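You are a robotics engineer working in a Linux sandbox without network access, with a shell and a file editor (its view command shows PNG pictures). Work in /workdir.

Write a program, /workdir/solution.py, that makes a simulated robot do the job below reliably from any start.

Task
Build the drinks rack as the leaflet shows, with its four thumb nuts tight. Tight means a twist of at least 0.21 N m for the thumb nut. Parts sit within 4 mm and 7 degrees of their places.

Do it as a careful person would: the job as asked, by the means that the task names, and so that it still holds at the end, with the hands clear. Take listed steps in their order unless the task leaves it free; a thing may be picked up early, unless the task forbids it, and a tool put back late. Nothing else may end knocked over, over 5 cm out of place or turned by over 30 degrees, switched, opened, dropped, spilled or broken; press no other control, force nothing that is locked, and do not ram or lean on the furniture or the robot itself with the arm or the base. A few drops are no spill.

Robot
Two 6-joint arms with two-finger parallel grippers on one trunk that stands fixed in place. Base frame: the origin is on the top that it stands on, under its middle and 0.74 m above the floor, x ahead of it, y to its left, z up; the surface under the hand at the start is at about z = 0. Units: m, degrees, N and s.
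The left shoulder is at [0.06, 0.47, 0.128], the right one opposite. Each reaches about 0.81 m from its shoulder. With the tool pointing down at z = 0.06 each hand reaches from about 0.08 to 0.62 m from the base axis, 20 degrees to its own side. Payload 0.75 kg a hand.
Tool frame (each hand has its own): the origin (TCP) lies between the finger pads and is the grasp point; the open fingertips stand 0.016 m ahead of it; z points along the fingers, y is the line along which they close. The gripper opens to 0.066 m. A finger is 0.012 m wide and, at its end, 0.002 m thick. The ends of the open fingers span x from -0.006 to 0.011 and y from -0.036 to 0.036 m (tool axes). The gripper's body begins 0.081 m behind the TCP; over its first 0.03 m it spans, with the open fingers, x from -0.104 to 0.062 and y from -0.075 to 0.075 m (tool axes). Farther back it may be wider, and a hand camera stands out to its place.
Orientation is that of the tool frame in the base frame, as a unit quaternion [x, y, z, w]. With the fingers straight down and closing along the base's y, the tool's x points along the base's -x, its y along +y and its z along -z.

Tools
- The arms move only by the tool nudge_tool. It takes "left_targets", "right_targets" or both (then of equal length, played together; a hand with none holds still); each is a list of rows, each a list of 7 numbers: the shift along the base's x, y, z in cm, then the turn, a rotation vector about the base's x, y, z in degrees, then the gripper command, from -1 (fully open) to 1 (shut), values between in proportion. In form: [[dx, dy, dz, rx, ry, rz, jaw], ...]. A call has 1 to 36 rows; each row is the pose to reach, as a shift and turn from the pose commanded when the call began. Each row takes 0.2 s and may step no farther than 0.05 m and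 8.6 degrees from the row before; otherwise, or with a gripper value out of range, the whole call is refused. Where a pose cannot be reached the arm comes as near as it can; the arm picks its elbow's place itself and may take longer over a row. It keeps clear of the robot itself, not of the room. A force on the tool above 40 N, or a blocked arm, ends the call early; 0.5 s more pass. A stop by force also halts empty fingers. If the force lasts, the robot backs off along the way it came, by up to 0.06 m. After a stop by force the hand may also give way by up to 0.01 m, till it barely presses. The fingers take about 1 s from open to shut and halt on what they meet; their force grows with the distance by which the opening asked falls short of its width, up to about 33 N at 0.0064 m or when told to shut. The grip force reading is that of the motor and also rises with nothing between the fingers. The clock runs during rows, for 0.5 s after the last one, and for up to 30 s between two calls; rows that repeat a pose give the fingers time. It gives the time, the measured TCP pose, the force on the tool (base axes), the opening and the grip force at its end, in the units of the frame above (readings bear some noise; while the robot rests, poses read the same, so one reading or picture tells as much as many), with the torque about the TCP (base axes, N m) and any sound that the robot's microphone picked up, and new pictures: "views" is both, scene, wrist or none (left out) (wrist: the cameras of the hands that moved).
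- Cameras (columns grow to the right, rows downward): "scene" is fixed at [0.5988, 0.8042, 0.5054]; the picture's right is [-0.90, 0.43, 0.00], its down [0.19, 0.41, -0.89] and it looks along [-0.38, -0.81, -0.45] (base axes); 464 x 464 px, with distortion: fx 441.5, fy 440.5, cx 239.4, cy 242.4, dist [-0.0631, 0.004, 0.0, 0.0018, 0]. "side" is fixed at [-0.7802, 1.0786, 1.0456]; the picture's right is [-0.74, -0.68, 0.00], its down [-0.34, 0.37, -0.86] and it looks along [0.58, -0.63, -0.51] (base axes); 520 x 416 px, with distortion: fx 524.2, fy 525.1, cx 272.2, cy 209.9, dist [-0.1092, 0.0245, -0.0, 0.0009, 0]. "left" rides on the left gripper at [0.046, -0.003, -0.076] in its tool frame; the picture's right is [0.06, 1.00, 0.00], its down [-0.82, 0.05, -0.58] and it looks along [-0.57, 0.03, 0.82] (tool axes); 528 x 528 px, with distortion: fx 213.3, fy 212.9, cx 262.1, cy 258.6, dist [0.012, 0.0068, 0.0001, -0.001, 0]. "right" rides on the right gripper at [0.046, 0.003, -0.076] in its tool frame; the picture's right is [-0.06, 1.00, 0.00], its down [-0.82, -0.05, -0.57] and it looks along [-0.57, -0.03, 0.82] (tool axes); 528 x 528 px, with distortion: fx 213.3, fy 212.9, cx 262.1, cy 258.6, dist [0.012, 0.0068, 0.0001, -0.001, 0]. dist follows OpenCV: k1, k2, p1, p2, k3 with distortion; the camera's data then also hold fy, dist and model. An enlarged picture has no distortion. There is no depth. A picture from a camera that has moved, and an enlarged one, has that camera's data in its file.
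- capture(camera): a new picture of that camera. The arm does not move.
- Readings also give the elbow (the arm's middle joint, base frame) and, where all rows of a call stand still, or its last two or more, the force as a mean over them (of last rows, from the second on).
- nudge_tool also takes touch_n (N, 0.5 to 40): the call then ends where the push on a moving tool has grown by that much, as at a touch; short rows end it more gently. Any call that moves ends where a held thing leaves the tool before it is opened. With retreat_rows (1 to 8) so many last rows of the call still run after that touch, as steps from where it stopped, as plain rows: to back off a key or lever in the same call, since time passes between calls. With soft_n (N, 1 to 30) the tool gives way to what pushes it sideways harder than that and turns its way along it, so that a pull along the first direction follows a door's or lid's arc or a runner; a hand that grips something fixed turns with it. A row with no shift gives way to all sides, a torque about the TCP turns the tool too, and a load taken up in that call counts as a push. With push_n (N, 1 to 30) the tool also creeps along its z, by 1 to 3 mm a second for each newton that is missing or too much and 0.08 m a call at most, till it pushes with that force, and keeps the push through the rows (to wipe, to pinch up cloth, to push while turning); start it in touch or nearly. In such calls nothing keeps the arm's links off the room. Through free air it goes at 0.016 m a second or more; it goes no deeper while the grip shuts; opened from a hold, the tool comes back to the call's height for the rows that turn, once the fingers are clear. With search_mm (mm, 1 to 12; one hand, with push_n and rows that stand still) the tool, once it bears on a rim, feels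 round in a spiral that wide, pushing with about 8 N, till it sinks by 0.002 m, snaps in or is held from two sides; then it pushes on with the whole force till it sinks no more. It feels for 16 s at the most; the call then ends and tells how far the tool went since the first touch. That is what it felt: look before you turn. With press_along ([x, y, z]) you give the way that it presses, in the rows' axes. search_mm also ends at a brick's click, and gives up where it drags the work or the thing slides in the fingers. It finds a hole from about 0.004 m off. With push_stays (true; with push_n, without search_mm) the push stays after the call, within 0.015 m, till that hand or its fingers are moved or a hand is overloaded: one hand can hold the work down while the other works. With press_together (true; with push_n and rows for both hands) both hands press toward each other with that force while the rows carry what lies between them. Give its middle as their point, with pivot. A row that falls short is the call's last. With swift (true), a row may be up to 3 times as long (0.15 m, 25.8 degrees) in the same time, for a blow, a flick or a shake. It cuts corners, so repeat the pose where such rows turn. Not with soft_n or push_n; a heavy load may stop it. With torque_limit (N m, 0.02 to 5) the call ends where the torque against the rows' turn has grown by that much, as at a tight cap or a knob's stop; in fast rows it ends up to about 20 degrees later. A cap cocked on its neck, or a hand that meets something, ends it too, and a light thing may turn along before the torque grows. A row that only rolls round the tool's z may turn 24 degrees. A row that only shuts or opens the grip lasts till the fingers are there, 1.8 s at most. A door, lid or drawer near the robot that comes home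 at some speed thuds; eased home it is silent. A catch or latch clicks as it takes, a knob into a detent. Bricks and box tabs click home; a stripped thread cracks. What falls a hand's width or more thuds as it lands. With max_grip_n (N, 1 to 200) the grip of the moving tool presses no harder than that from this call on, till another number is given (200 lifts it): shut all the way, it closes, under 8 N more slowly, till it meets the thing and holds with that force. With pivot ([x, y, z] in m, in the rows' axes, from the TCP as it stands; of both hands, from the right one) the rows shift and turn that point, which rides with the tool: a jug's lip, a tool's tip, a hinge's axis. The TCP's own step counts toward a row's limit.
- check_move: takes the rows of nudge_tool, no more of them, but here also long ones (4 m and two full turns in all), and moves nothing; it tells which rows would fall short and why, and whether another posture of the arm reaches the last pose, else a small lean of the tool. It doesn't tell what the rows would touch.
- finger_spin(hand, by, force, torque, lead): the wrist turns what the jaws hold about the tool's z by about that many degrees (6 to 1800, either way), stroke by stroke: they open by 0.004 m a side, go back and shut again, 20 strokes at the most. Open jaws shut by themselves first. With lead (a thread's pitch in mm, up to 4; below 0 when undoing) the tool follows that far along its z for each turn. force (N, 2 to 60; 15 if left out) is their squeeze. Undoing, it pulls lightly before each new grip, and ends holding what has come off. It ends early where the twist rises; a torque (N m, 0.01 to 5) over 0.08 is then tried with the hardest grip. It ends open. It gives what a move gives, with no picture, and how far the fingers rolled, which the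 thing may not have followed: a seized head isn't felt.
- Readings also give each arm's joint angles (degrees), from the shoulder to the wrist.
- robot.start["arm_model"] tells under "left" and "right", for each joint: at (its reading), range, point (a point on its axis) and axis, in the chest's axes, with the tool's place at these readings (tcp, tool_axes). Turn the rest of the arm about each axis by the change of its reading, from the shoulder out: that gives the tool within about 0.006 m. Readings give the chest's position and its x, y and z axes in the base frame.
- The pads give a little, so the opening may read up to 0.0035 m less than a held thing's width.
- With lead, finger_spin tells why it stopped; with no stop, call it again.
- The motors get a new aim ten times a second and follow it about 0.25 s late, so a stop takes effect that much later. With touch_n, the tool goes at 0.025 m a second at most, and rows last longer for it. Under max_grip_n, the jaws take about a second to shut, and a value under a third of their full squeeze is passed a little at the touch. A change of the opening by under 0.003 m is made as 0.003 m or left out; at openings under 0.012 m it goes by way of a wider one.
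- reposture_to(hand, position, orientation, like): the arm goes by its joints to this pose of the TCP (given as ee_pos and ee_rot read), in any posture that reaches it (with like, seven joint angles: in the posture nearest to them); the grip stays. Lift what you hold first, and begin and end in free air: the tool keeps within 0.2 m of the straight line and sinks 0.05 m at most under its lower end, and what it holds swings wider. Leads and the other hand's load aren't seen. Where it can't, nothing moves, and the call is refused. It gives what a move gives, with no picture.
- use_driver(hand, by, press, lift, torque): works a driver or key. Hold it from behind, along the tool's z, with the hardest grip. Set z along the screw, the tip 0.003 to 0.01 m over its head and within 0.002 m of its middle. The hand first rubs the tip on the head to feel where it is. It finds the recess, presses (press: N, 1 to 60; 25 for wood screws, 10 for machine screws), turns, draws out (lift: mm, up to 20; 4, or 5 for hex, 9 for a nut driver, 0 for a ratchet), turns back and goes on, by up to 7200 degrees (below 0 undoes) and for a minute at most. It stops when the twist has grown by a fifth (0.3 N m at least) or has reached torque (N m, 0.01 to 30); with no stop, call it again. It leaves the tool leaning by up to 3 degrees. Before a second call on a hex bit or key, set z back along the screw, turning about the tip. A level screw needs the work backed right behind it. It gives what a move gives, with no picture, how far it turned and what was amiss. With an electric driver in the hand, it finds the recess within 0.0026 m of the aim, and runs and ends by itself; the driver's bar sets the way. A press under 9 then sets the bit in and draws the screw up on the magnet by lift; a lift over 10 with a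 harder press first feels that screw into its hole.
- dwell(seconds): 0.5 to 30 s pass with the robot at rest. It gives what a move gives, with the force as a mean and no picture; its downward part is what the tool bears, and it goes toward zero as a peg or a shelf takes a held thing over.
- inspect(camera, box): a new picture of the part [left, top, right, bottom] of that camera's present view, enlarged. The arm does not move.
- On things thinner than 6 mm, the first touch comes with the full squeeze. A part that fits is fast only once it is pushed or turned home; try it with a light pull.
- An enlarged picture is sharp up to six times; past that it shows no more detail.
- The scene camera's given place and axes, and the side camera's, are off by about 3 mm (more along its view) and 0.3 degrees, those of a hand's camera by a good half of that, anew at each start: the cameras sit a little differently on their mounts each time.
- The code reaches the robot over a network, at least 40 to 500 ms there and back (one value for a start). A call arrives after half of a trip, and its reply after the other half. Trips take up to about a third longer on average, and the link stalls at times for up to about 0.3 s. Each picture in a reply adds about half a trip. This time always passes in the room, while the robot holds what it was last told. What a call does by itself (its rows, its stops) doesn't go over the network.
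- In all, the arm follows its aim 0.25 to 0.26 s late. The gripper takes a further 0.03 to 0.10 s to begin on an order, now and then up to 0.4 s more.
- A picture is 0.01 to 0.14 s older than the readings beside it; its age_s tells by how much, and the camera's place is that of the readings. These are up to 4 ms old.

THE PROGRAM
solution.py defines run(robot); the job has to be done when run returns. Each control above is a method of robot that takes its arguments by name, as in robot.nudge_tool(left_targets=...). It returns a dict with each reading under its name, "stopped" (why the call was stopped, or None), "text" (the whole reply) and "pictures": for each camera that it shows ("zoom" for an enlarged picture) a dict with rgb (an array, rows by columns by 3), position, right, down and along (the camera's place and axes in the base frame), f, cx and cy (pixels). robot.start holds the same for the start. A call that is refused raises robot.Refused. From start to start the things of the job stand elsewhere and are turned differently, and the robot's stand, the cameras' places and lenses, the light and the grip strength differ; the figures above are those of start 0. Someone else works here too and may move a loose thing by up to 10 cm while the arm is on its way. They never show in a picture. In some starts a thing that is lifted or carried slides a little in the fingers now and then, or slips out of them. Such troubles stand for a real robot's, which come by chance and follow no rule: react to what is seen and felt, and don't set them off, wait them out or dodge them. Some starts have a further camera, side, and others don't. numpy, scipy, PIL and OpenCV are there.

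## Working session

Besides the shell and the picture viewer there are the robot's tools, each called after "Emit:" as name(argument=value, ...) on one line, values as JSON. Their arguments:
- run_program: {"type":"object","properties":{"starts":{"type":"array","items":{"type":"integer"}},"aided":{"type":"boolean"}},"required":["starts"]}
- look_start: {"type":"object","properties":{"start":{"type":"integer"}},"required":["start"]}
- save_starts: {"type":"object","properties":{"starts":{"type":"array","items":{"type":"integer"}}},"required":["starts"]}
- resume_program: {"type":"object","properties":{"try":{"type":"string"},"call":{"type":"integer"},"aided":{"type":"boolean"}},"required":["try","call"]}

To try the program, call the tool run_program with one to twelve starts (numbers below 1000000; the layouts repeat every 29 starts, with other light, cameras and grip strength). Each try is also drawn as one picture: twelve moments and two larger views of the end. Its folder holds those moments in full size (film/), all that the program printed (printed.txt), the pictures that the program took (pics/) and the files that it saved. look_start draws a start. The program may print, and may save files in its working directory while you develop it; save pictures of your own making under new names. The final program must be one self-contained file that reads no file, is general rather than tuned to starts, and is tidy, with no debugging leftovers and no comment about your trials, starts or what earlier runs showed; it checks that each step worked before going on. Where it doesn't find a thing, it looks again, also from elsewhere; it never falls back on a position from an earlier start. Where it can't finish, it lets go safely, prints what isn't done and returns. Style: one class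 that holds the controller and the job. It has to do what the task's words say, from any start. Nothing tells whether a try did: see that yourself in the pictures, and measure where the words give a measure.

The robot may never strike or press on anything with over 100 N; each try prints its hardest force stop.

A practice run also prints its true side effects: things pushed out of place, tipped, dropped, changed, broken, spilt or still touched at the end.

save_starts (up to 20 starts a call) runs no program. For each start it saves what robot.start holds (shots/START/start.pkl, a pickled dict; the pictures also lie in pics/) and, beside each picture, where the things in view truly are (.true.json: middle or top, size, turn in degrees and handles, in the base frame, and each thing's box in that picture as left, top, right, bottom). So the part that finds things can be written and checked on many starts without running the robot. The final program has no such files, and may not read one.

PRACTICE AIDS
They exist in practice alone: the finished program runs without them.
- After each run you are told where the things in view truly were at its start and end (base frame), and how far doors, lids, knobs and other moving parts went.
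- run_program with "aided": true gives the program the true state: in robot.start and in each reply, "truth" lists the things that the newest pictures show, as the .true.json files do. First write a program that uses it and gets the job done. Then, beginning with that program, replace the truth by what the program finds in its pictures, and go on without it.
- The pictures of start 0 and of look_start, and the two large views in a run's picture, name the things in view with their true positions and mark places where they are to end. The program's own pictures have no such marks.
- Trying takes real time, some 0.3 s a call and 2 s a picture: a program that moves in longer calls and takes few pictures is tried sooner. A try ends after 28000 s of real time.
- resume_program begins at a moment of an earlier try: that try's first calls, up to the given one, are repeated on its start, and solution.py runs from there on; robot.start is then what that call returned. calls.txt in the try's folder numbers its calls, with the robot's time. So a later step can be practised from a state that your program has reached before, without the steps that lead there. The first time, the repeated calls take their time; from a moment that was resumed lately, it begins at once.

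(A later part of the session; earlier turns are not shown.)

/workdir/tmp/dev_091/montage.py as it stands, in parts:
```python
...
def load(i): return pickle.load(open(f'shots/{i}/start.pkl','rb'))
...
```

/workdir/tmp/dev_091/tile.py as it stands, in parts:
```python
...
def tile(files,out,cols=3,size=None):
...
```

View /workdir/tmp/t_hidden.png

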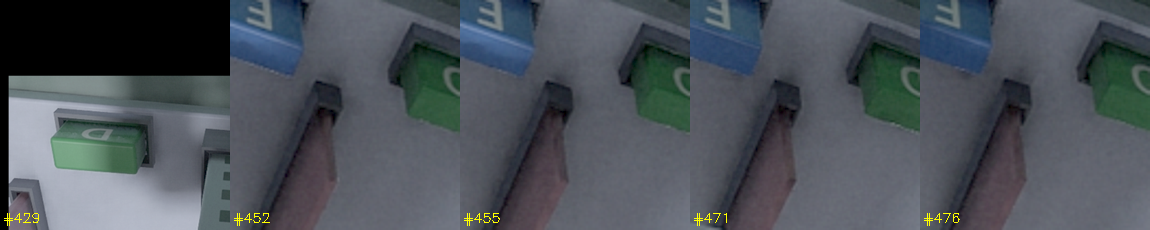

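View /workdir/tmp/t.png

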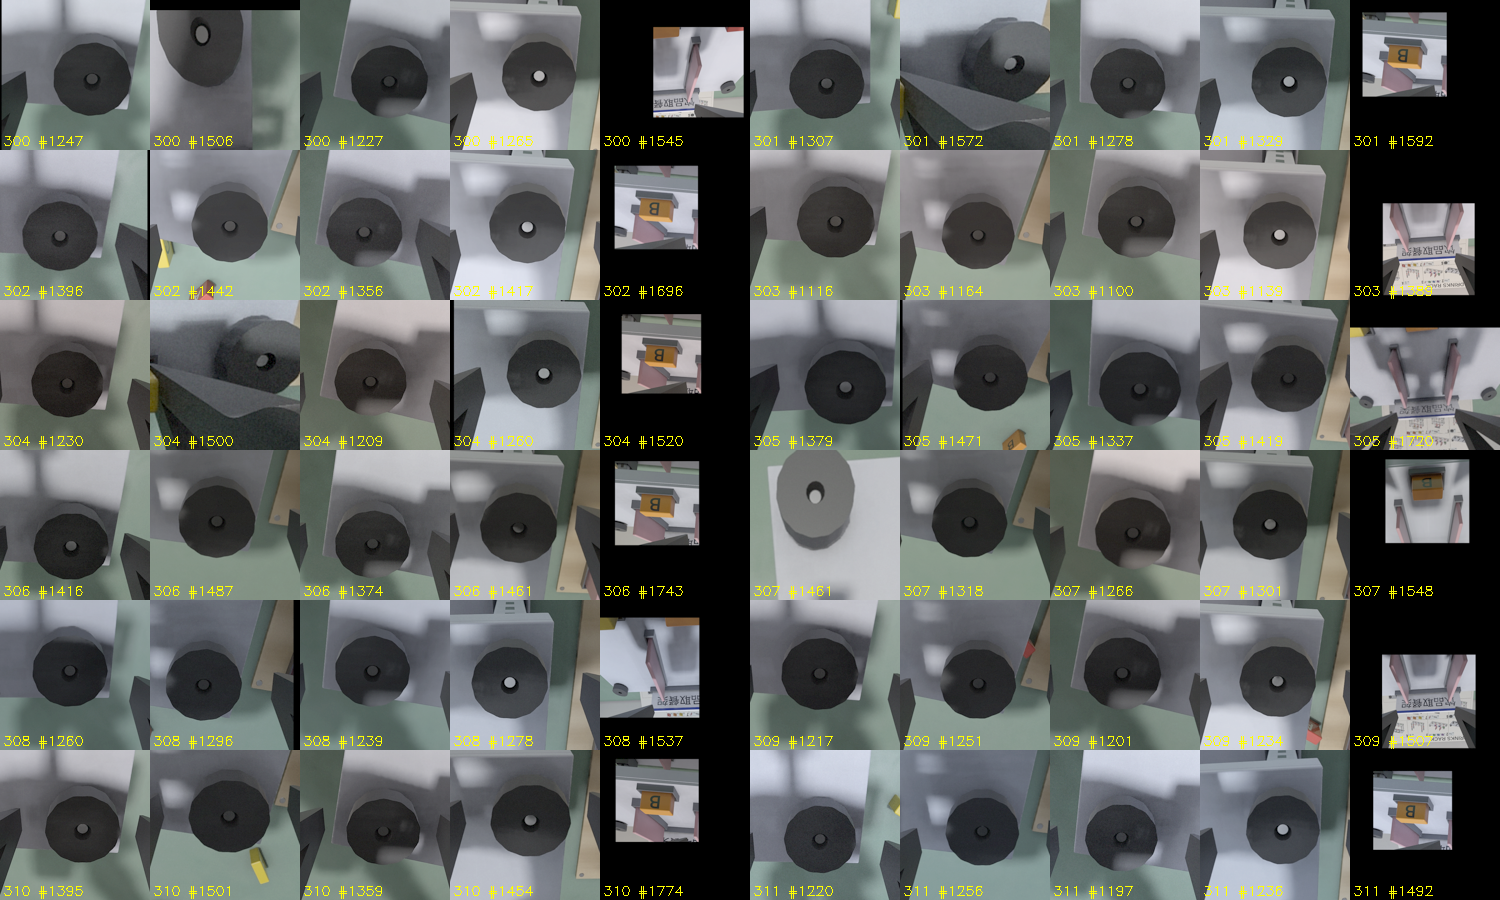

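Emit:
run_program(starts=[312,313,314,324,325])

```text
start 312: the program ran to its end; ended at 2555 s after 1527 calls; force stops 0; side effects: none; picture: runs/093_start312/film.png
truly, at the start (base frame, m): upper deck middle [0.363, 0.297, 0.015], turned 3.0 degrees; rack post middle [0.445, -0.253, 0.091], turned -90.0 degrees; bay divider middle [0.245, -0.262, 0.033], turned -90.0 degrees; rack post middle [0.445, -0.311, 0.091], turned -90.0 degrees; bay divider middle [0.245, -0.314, 0.033], turned -90.0 degrees; rack post middle [0.445, -0.369, 0.091], turned -90.0 degrees; bay divider middle [0.245, -0.366, 0.033], turned -90.0 degrees; rack post middle [0.445, -0.427, 0.091], turned -90.0 degrees; bay divider middle [0.245, -0.418, 0.033], turned -90.0 degrees; red bay tag middle [0.431, 0.094, 0.015], turned 108.0 degrees; orange bay tag middle [0.085, 0.004, 0.015], turned 178.0 degrees; yellow bay tag middle [0.086, 0.16, 0.015], turned 126.0 degrees; green bay tag middle [0.115, -0.128, 0.015], turned -132.0 degrees; blue bay tag middle [0.016, -0.323, 0.015], turned -60.0 degrees; purple bay tag middle [0.18, 0.041, 0.015], turned 110.0 degrees; drinks sign middle [0.355, -0.34, 0.038], turned -90.0 degrees
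truly, at the end (base frame, m): upper deck middle [0.311, -0.013, 0.169], turned -90.0 degrees; rack post middle [0.366, 0.131, 0.101], turned 0.0 degrees; bay divider middle [0.313, 0.029, 0.197], turned -90.0 degrees; rack post middle [0.254, -0.16, 0.101], turned -2.0 degrees; bay divider middle [0.313, -0.057, 0.197], turned -90.0 degrees; rack post middle [0.255, 0.13, 0.101], turned 0.0 degrees; bay divider middle [0.312, -0.058, 0.043], turned -90.0 degrees; rack post middle [0.366, -0.16, 0.101], turned -92.0 degrees; bay divider middle [0.312, 0.028, 0.043], turned -90.0 degrees; red bay tag middle [0.248, 0.073, 0.187], turned 90.0 degrees; orange bay tag middle [0.248, -0.013, 0.187], turned -90.0 degrees; yellow bay tag middle [0.248, -0.1, 0.187], turned 90.0 degrees; green bay tag middle [0.247, 0.071, 0.033], turned -90.0 degrees; blue bay tag middle [0.247, -0.014, 0.033], turned -90.0 degrees; purple bay tag middle [0.247, -0.1, 0.033], turned 90.0 degrees; drinks sign middle [0.375, -0.014, 0.202], turned -90.0 degrees
A thumb nut is tight: it bears 0.43 N m.
A thumb nut is tight: it bears 0.41 N m.
A thumb nut is tight: it bears 0.44 N m.
A thumb nut is tight: it bears 0.44 N m.
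A thumb nut is tight: it bears 0.41 N m.
A thumb nut is tight: it bears 0.43 N m.
A thumb nut is tight: it bears 0.42 N m.
A thumb nut is tight: it bears 0.48 N m.
The rack is built.

start 313: the program ran to its end; ended at 2396 s after 1579 calls; force stops 0; side effects: none; picture: runs/093_start313/film.png
truly, at the start (base frame, m): upper deck middle [0.442, 0.311, 0.015], turned 0.0 degrees; rack post middle [0.495, -0.253, 0.091], turned -90.0 degrees; bay divider middle [0.295, -0.262, 0.033], turned -90.0 degrees; rack post middle [0.495, -0.311, 0.091], turned -90.0 degrees; bay divider middle [0.295, -0.314, 0.033], turned -90.0 degrees; rack post middle [0.495, -0.369, 0.091], turned -90.0 degrees; bay divider middle [0.295, -0.366, 0.033], turned -90.0 degrees; rack post middle [0.495, -0.427, 0.091], turned -90.0 degrees; bay divider middle [0.295, -0.418, 0.033], turned -90.0 degrees; red bay tag middle [0.197, -0.063, 0.015], turned 71.0 degrees; orange bay tag middle [0.128, 0.035, 0.015], turned 39.0 degrees; yellow bay tag middle [0.234, 0.386, 0.015], turned 0.0 degrees; green bay tag middle [0.246, 0.02, 0.015], turned 44.0 degrees; blue bay tag middle [0.147, -0.121, 0.015], turned 78.0 degrees; purple bay tag middle [0.482, -0.035, 0.015], turned 141.0 degrees; drinks sign middle [0.405, -0.34, 0.038], turned -90.0 degrees
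truly, at the end (base frame, m): upper deck middle [0.36, -0.015, 0.169], turned -90.0 degrees; rack post middle [0.305, 0.13, 0.101], turned -1.0 degrees; bay divider middle [0.362, 0.028, 0.197], turned 90.0 degrees; rack post middle [0.417, 0.13, 0.101], turned 88.0 degrees; bay divider middle [0.361, -0.058, 0.197], turned -90.0 degrees; rack post middle [0.304, -0.16, 0.101], turned -2.0 degrees; bay divider middle [0.362, -0.058, 0.043], turned -90.0 degrees; rack post middle [0.416, -0.16, 0.101], turned -91.0 degrees; bay divider middle [0.362, 0.028, 0.043], turned -90.0 degrees; red bay tag middle [0.297, 0.072, 0.187], turned 90.0 degrees; orange bay tag middle [0.297, -0.015, 0.187], turned 89.0 degrees; yellow bay tag middle [0.297, -0.1, 0.187], turned -90.0 degrees; green bay tag middle [0.298, 0.071, 0.033], turned 90.0 degrees; blue bay tag middle [0.298, -0.015, 0.033], turned 90.0 degrees; purple bay tag middle [0.298, -0.101, 0.033], turned 90.0 degrees; drinks sign middle [0.424, -0.015, 0.202], turned -90.0 degrees
A thumb nut is tight: it bears 0.44 N m.
A thumb nut is tight: it bears 0.43 N m.
A thumb nut is tight: it bears 0.41 N m.
A thumb nut is tight: it bears 0.41 N m.
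A thumb nut is tight: it bears 0.43 N m.
A thumb nut is tight: it bears 0.41 N m.
A thumb nut is tight: it bears 0.44 N m.
A thumb nut is tight: it bears 0.42 N m.
The rack is built.

start 314: the program ran to its end; ended at 2426 s after 1432 calls; force stops 0; side effects: none; picture: runs/093_start314/film.png
truly, at the start (base frame, m): upper deck middle [0.089, 0.261, 0.015], turned 173.0 degrees; rack post middle [0.445, -0.303, 0.091], turned -90.0 degrees; bay divider middle [0.245, -0.312, 0.033], turned -90.0 degrees; rack post middle [0.445, -0.361, 0.091], turned -90.0 degrees; bay divider middle [0.245, -0.364, 0.033], turned -90.0 degrees; rack post middle [0.445, -0.419, 0.091], turned -90.0 degrees; bay divider middle [0.245, -0.416, 0.033], turned -90.0 degrees; rack post middle [0.445, -0.477, 0.091], turned -90.0 degrees; bay divider middle [0.245, -0.468, 0.033], turned -90.0 degrees; red bay tag middle [0.425, -0.125, 0.015], turned -126.0 degrees; orange bay tag middle [0.311, 0.212, 0.015], turned -106.0 degrees; yellow bay tag middle [0.136, -0.168, 0.015], turned 150.0 degrees; green bay tag middle [0.31, 0.367, 0.015], turned -39.0 degrees; blue bay tag middle [0.45, -0.008, 0.015], turned 135.0 degrees; purple bay tag middle [0.126, -0.044, 0.015], turned -172.0 degrees; drinks sign middle [0.355, -0.39, 0.038], turned -90.0 degrees
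truly, at the end (base frame, m): upper deck middle [0.311, -0.065, 0.169], turned -90.0 degrees; rack post middle [0.254, -0.209, 0.101], turned -1.0 degrees; bay divider middle [0.313, -0.108, 0.197], turned -90.0 degrees; rack post middle [0.366, -0.21, 0.101], turned -92.0 degrees; bay divider middle [0.313, -0.021, 0.197], turned -90.0 degrees; rack post middle [0.254, 0.08, 0.101], turned -1.0 degrees; bay divider middle [0.312, -0.108, 0.043], turned -90.0 degrees; rack post middle [0.366, 0.08, 0.101], turned -1.0 degrees; bay divider middle [0.312, -0.021, 0.043], turned -90.0 degrees; red bay tag middle [0.248, 0.021, 0.187], turned -90.0 degrees; orange bay tag middle [0.247, -0.064, 0.187], turned -90.0 degrees; yellow bay tag middle [0.247, -0.151, 0.187], turned 90.0 degrees; green bay tag middle [0.248, 0.021, 0.033], turned -90.0 degrees; blue bay tag middle [0.247, -0.064, 0.033], turned 90.0 degrees; purple bay tag middle [0.247, -0.15, 0.033], turned -90.0 degrees; drinks sign middle [0.374, -0.064, 0.202], turned -90.0 degrees
Trying again: the nut is not where it was.
A thumb nut is tight: it bears 0.40 N m.
A thumb nut is tight: it bears 0.40 N m.
A thumb nut is tight: it bears 0.42 N m.
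A thumb nut is tight: it bears 0.41 N m.
A thumb nut is tight: it bears 0.42 N m.
A thumb nut is tight: it bears 0.41 N m.
A thumb nut is tight: it bears 0.44 N m.
A thumb nut is tight: it bears 0.41 N m.
The rack is built.

start 324: the program ran to its end; ended at 2358 s after 1613 calls; force stops 0; side effects: none; picture: runs/093_start324/film.png
truly, at the start (base frame, m): upper deck middle [0.343, 0.265, 0.015], turned -3.0 degrees; rack post middle [0.495, -0.253, 0.091], turned -90.0 degrees; bay divider middle [0.295, -0.262, 0.033], turned -90.0 degrees; rack post middle [0.495, -0.311, 0.091], turned -90.0 degrees; bay divider middle [0.295, -0.314, 0.033], turned -90.0 degrees; rack post middle [0.495, -0.369, 0.091], turned -90.0 degrees; bay divider middle [0.295, -0.366, 0.033], turned -90.0 degrees; rack post middle [0.495, -0.427, 0.091], turned -90.0 degrees; bay divider middle [0.295, -0.418, 0.033], turned -90.0 degrees; red bay tag middle [0.13, -0.367, 0.015], turned 141.0 degrees; orange bay tag middle [0.129, -0.119, 0.015], turned -174.0 degrees; yellow bay tag middle [0.182, -0.012, 0.015], turned -79.0 degrees; green bay tag middle [0.495, 0.018, 0.015], turned 72.0 degrees; blue bay tag middle [0.203, -0.066, 0.015], turned -97.0 degrees; purple bay tag middle [0.471, -0.049, 0.015], turned -130.0 degrees; drinks sign middle [0.405, -0.34, 0.038], turned -90.0 degrees
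truly, at the end (base frame, m): upper deck middle [0.36, -0.014, 0.169], turned -90.0 degrees; rack post middle [0.416, 0.13, 0.101], turned -1.0 degrees; bay divider middle [0.362, 0.028, 0.197], turned 90.0 degrees; rack post middle [0.303, -0.16, 0.101], turned -1.0 degrees; bay divider middle [0.362, -0.058, 0.197], turned -90.0 degrees; rack post middle [0.305, 0.13, 0.101], turned 0.0 degrees; bay divider middle [0.362, -0.058, 0.043], turned -90.0 degrees; rack post middle [0.415, -0.159, 0.101], turned -90.0 degrees; bay divider middle [0.361, 0.028, 0.043], turned -91.0 degrees; red bay tag middle [0.297, 0.072, 0.187], turned 90.0 degrees; orange bay tag middle [0.297, -0.014, 0.187], turned -90.0 degrees; yellow bay tag middle [0.297, -0.101, 0.187], turned -90.0 degrees; green bay tag middle [0.297, 0.071, 0.033], turned 90.0 degrees; blue bay tag middle [0.297, -0.014, 0.033], turned -90.0 degrees; purple bay tag middle [0.296, -0.101, 0.033], turned -90.0 degrees; drinks sign middle [0.424, -0.015, 0.202], turned -90.0 degrees
A thumb nut is tight: it bears 0.39 N m.
A thumb nut is tight: it bears 0.33 N m.
A thumb nut is tight: it bears 0.37 N m.
A thumb nut is tight: it bears 0.37 N m.
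A thumb nut is tight: it bears 0.36 N m.
A thumb nut is tight: it bears 0.38 N m.
A thumb nut is tight: it bears 0.37 N m.
A thumb nut is tight: it bears 0.38 N m.
The rack is built.

start 325: the program ran to its end; ended at 2486 s after 1761 calls; force stops 0; side effects: none; picture: runs/093_start325/film.png
truly, at the start (base frame, m): upper deck middle [0.394, 0.258, 0.015], turned 5.0 degrees; rack post middle [0.445, -0.303, 0.091], turned -90.0 degrees; bay divider middle [0.245, -0.312, 0.033], turned -90.0 degrees; rack post middle [0.445, -0.361, 0.091], turned -90.0 degrees; bay divider middle [0.245, -0.364, 0.033], turned -90.0 degrees; rack post middle [0.445, -0.419, 0.091], turned -90.0 degrees; bay divider middle [0.245, -0.416, 0.033], turned -90.0 degrees; rack post middle [0.445, -0.477, 0.091], turned -90.0 degrees; bay divider middle [0.245, -0.468, 0.033], turned -90.0 degrees; red bay tag middle [0.174, 0.041, 0.015], turned -33.0 degrees; orange bay tag middle [0.023, -0.262, 0.015], turned -31.0 degrees; yellow bay tag middle [0.055, 0.353, 0.015], turned -31.0 degrees; green bay tag middle [0.124, -0.106, 0.015], turned 133.0 degrees; blue bay tag middle [0.182, -0.232, 0.015], turned -138.0 degrees; purple bay tag middle [0.201, -0.08, 0.015], turned 58.0 degrees; drinks sign middle [0.355, -0.39, 0.038], turned -90.0 degrees
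truly, at the end (base frame, m): upper deck middle [0.31, -0.065, 0.169], turned -90.0 degrees; rack post middle [0.366, 0.08, 0.101], turned 0.0 degrees; bay divider middle [0.312, -0.108, 0.197], turned -90.0 degrees; rack post middle [0.254, -0.21, 0.101], turned -1.0 degrees; bay divider middle [0.312, -0.022, 0.197], turned -90.0 degrees; rack post middle [0.366, -0.21, 0.101], turned -90.0 degrees; bay divider middle [0.311, -0.108, 0.043], turned -90.0 degrees; rack post middle [0.254, 0.081, 0.101], turned 0.0 degrees; bay divider middle [0.311, -0.022, 0.043], turned -90.0 degrees; red bay tag middle [0.247, 0.021, 0.187], turned 90.0 degrees; orange bay tag middle [0.247, -0.064, 0.187], turned -90.0 degrees; yellow bay tag middle [0.247, -0.151, 0.187], turned 90.0 degrees; green bay tag middle [0.247, 0.021, 0.033], turned 90.0 degrees; blue bay tag middle [0.247, -0.065, 0.033], turned -90.0 degrees; purple bay tag middle [0.246, -0.151, 0.033], turned 90.0 degrees; drinks sign middle [0.375, -0.065, 0.202], turned -90.0 degrees
A thumb nut is tight: it bears 0.39 N m.
A thumb nut is tight: it bears 0.40 N m.
A thumb nut is tight: it bears 0.42 N m.
A thumb nut is tight: it bears 0.40 N m.
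A thumb nut is tight: it bears 0.36 N m.
A thumb nut is tight: it bears 0.39 N m.
A thumb nut is tight: it bears 0.40 N m.
A thumb nut is tight: it bears 0.43 N m.
Trying again: the yellow tag does not sit in its place.
The rack is built.
```

```bash
cd /workdir && cmp solution.py tmp/final_091.py && echo same && grep -H -v "thumb nut is tight\|rack is built" runs/09[123]_*/printed.txt | grep -v ":$"; cat runs/09[123]_*/printed.txt | grep -o "bears [0-9.]*" | sort | sed -n '1p;$p'; python3 tmp/closeups.py 093_start312:.311:-.013 093_start313:.36:-.015 093_start314:.311:-.065 093_start324:.36:-.014 093_start325:.31:-.065:.247,-.151,.187 && cp tmp/t.png tmp/t_n.png && python3 - <<'E'
import glob,sys,numpy as np,cv2
from PIL import Image
sys.path.insert(0,'dev'); from tile import tile
fs=sorted(glob.glob('runs/093_start325/pics/*_zoom.png'),key=lambda f:int(f.split('/')[-1].split('_')[0]))[-40:]
ims=[]
for f in fs:
    a=(255*(np.array(Image.open(f).convert('RGB').resize((140,140)))/255.)**.7).astype(np.uint8); cv2.putText(a,f.split('/')[-1].split('_')[0],(3,135),0,.45,(255,255,0),1); ims.append(a)
tile(ims,'tmp/t.png',10)
E
```

```text
same
runs/091_start286/printed.txt:Trying again: the nut is not where it was.
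runs/091_start287/printed.txt:Trying again: the deck is not where it was.
runs/091_start287/printed.txt:Trying again: a place is out of reach.
runs/091_start290/printed.txt:Trying again: the nut does not go in.
runs/091_start291/printed.txt:Trying again: the nut is not where it was.
runs/092_start301/printed.txt:Trying again: the hand was stopped on its way.
runs/092_start309/printed.txt:Trying again: the nut is not where it was.
runs/092_start311/printed.txt:Trying again: the deck is not where it was.
runs/093_start314/printed.txt:Trying again: the nut is not where it was.
runs/093_start325/printed.txt:Trying again: the yellow tag does not sit in its place.
bears 0.30
bears 0.49
```

View /workdir/tmp/t_n.png

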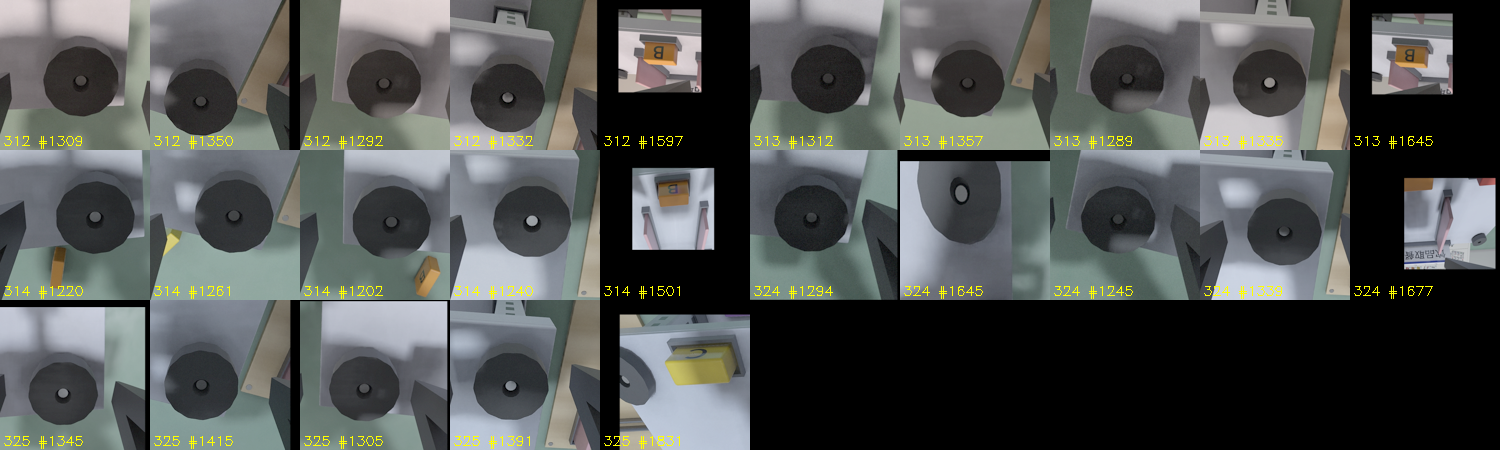

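View /workdir/tmp/t.png

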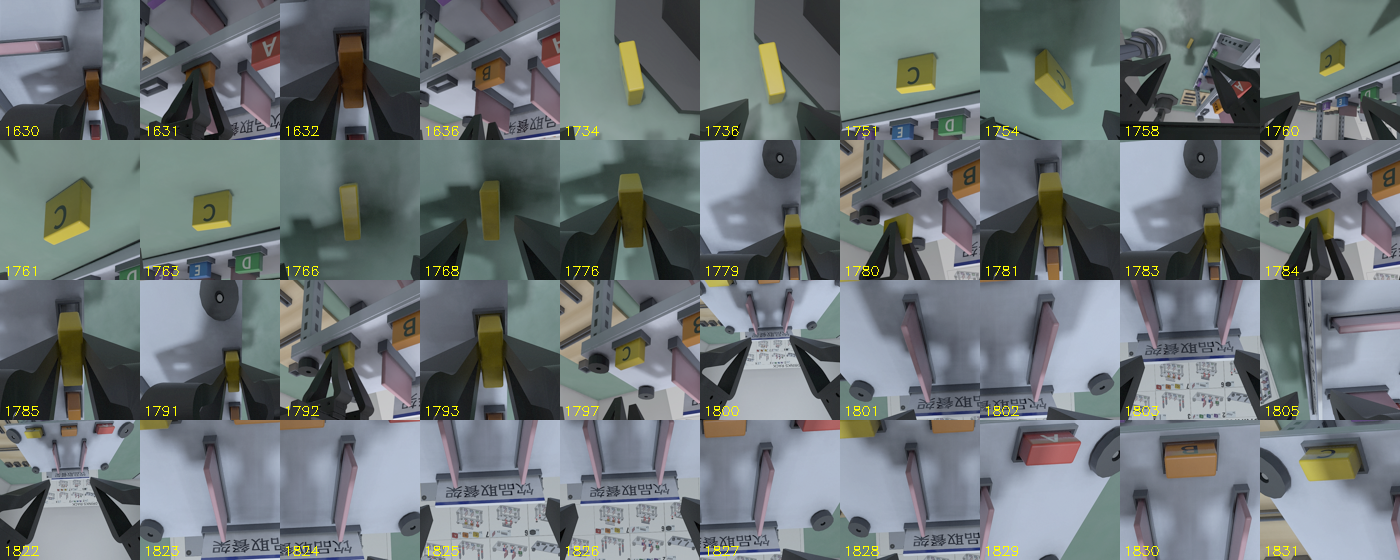

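```bash
cd /workdir && python3 - <<'E'
import glob,json,numpy as np
from itertools import groupby
for d in sorted(glob.glob('runs/09[0123]_start*')):
    fs=sorted(glob.glob(d+'/pics/*_zoom.json'),key=lambda f:int(f.split('/')[-1].split('_')[0]))
    cs=[dict(json.load(open(f)),n=int(f.split('/')[-1].split('_')[0])) for f in fs]
    out=[]
    for k,g in groupby(cs,key=lambda c:tuple(np.round(c['position'],2))):
        g=list(g); c=g[0]
        if len(g)>=3 and abs(c['right'][1])>.97 and c['along'][0]>.8 and c['position'][0]<.28 and -.11<c['position'][1]<.03 and c['f']<g[1]['f']:
            out.append(('D' if c['position'][2]>.26 else 'B')+str(c['n']))
    print(d[5:8],d[-3:],out,'EXTRA' if len(out)!=2 else '')
E
grep -c "TOP sign" runs/090_*/out.txt
```

```text
090 274 ['B401', 'B431', 'B447', 'B480', 'B496', 'D1571', 'D1603', 'D1636', 'D1680', 'D1727'] EXTRA
090 275 ['B496', 'B521', 'B548', 'B569', 'D1807', 'D1823', 'D1856', 'D1889', 'D1920', 'D1943'] EXTRA
090 276 ['D397', 'B439', 'B471', 'B514', 'B545', 'D1629', 'D1643', 'D1715', 'D1776', 'D1817', 'D1835'] EXTRA
090 279 ['B430', 'B464', 'B486', 'B527', 'B550', 'D1842', 'D1895', 'D1944', 'D1976', 'D1991'] EXTRA
091 286 ['B433', 'D1433', 'D1448'] EXTRA
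091 287 ['B413', 'D1491'] 
091 288 ['B400', 'D1434'] 
091 289 ['B423', 'D1577', 'D1595'] EXTRA
091 290 ['B459', 'D1869'] 
091 291 ['B458', 'D1690', 'D1704'] EXTRA
091 292 ['B417', 'D1711'] 
091 293 ['B434', 'D1540'] 
091 294 ['D1493'] EXTRA
091 297 ['D421', 'D1724'] 
091 298 ['D404', 'D1449'] 
091 299 ['B427', 'D1535'] 
092 300 ['B447', 'D1515', 'D1540'] EXTRA
092 301 ['B441', 'D1582'] 
092 302 ['B383', 'B403', 'D1670', 'D1686'] EXTRA
092 303 ['B361', 'D1384'] 
092 304 ['B467', 'D1510'] 
092 305 ['B399', 'D1720'] 
092 306 ['D541', 'B563', 'D1733'] EXTRA
092 307 ['B396', 'D1540'] 
092 308 ['B416', 'D1531'] 
092 309 ['D402', 'D1487', 'D1503'] EXTRA
092 310 ['B413', 'D1764'] 
092 311 ['D392', 'D1482'] 
093 312 ['B468', 'D1587'] 
093 313 ['B411', 'D1635'] 
093 314 ['D406', 'D1493'] 
093 324 ['B414', 'D1654', 'D1672'] EXTRA
093 325 ['B396', 'D1800', 'D1822'] EXTRA
runs/090_start274/out.txt:5
runs/090_start275/out.txt:6
runs/090_start276/out.txt:7
runs/090_start279/out.txt:6
```

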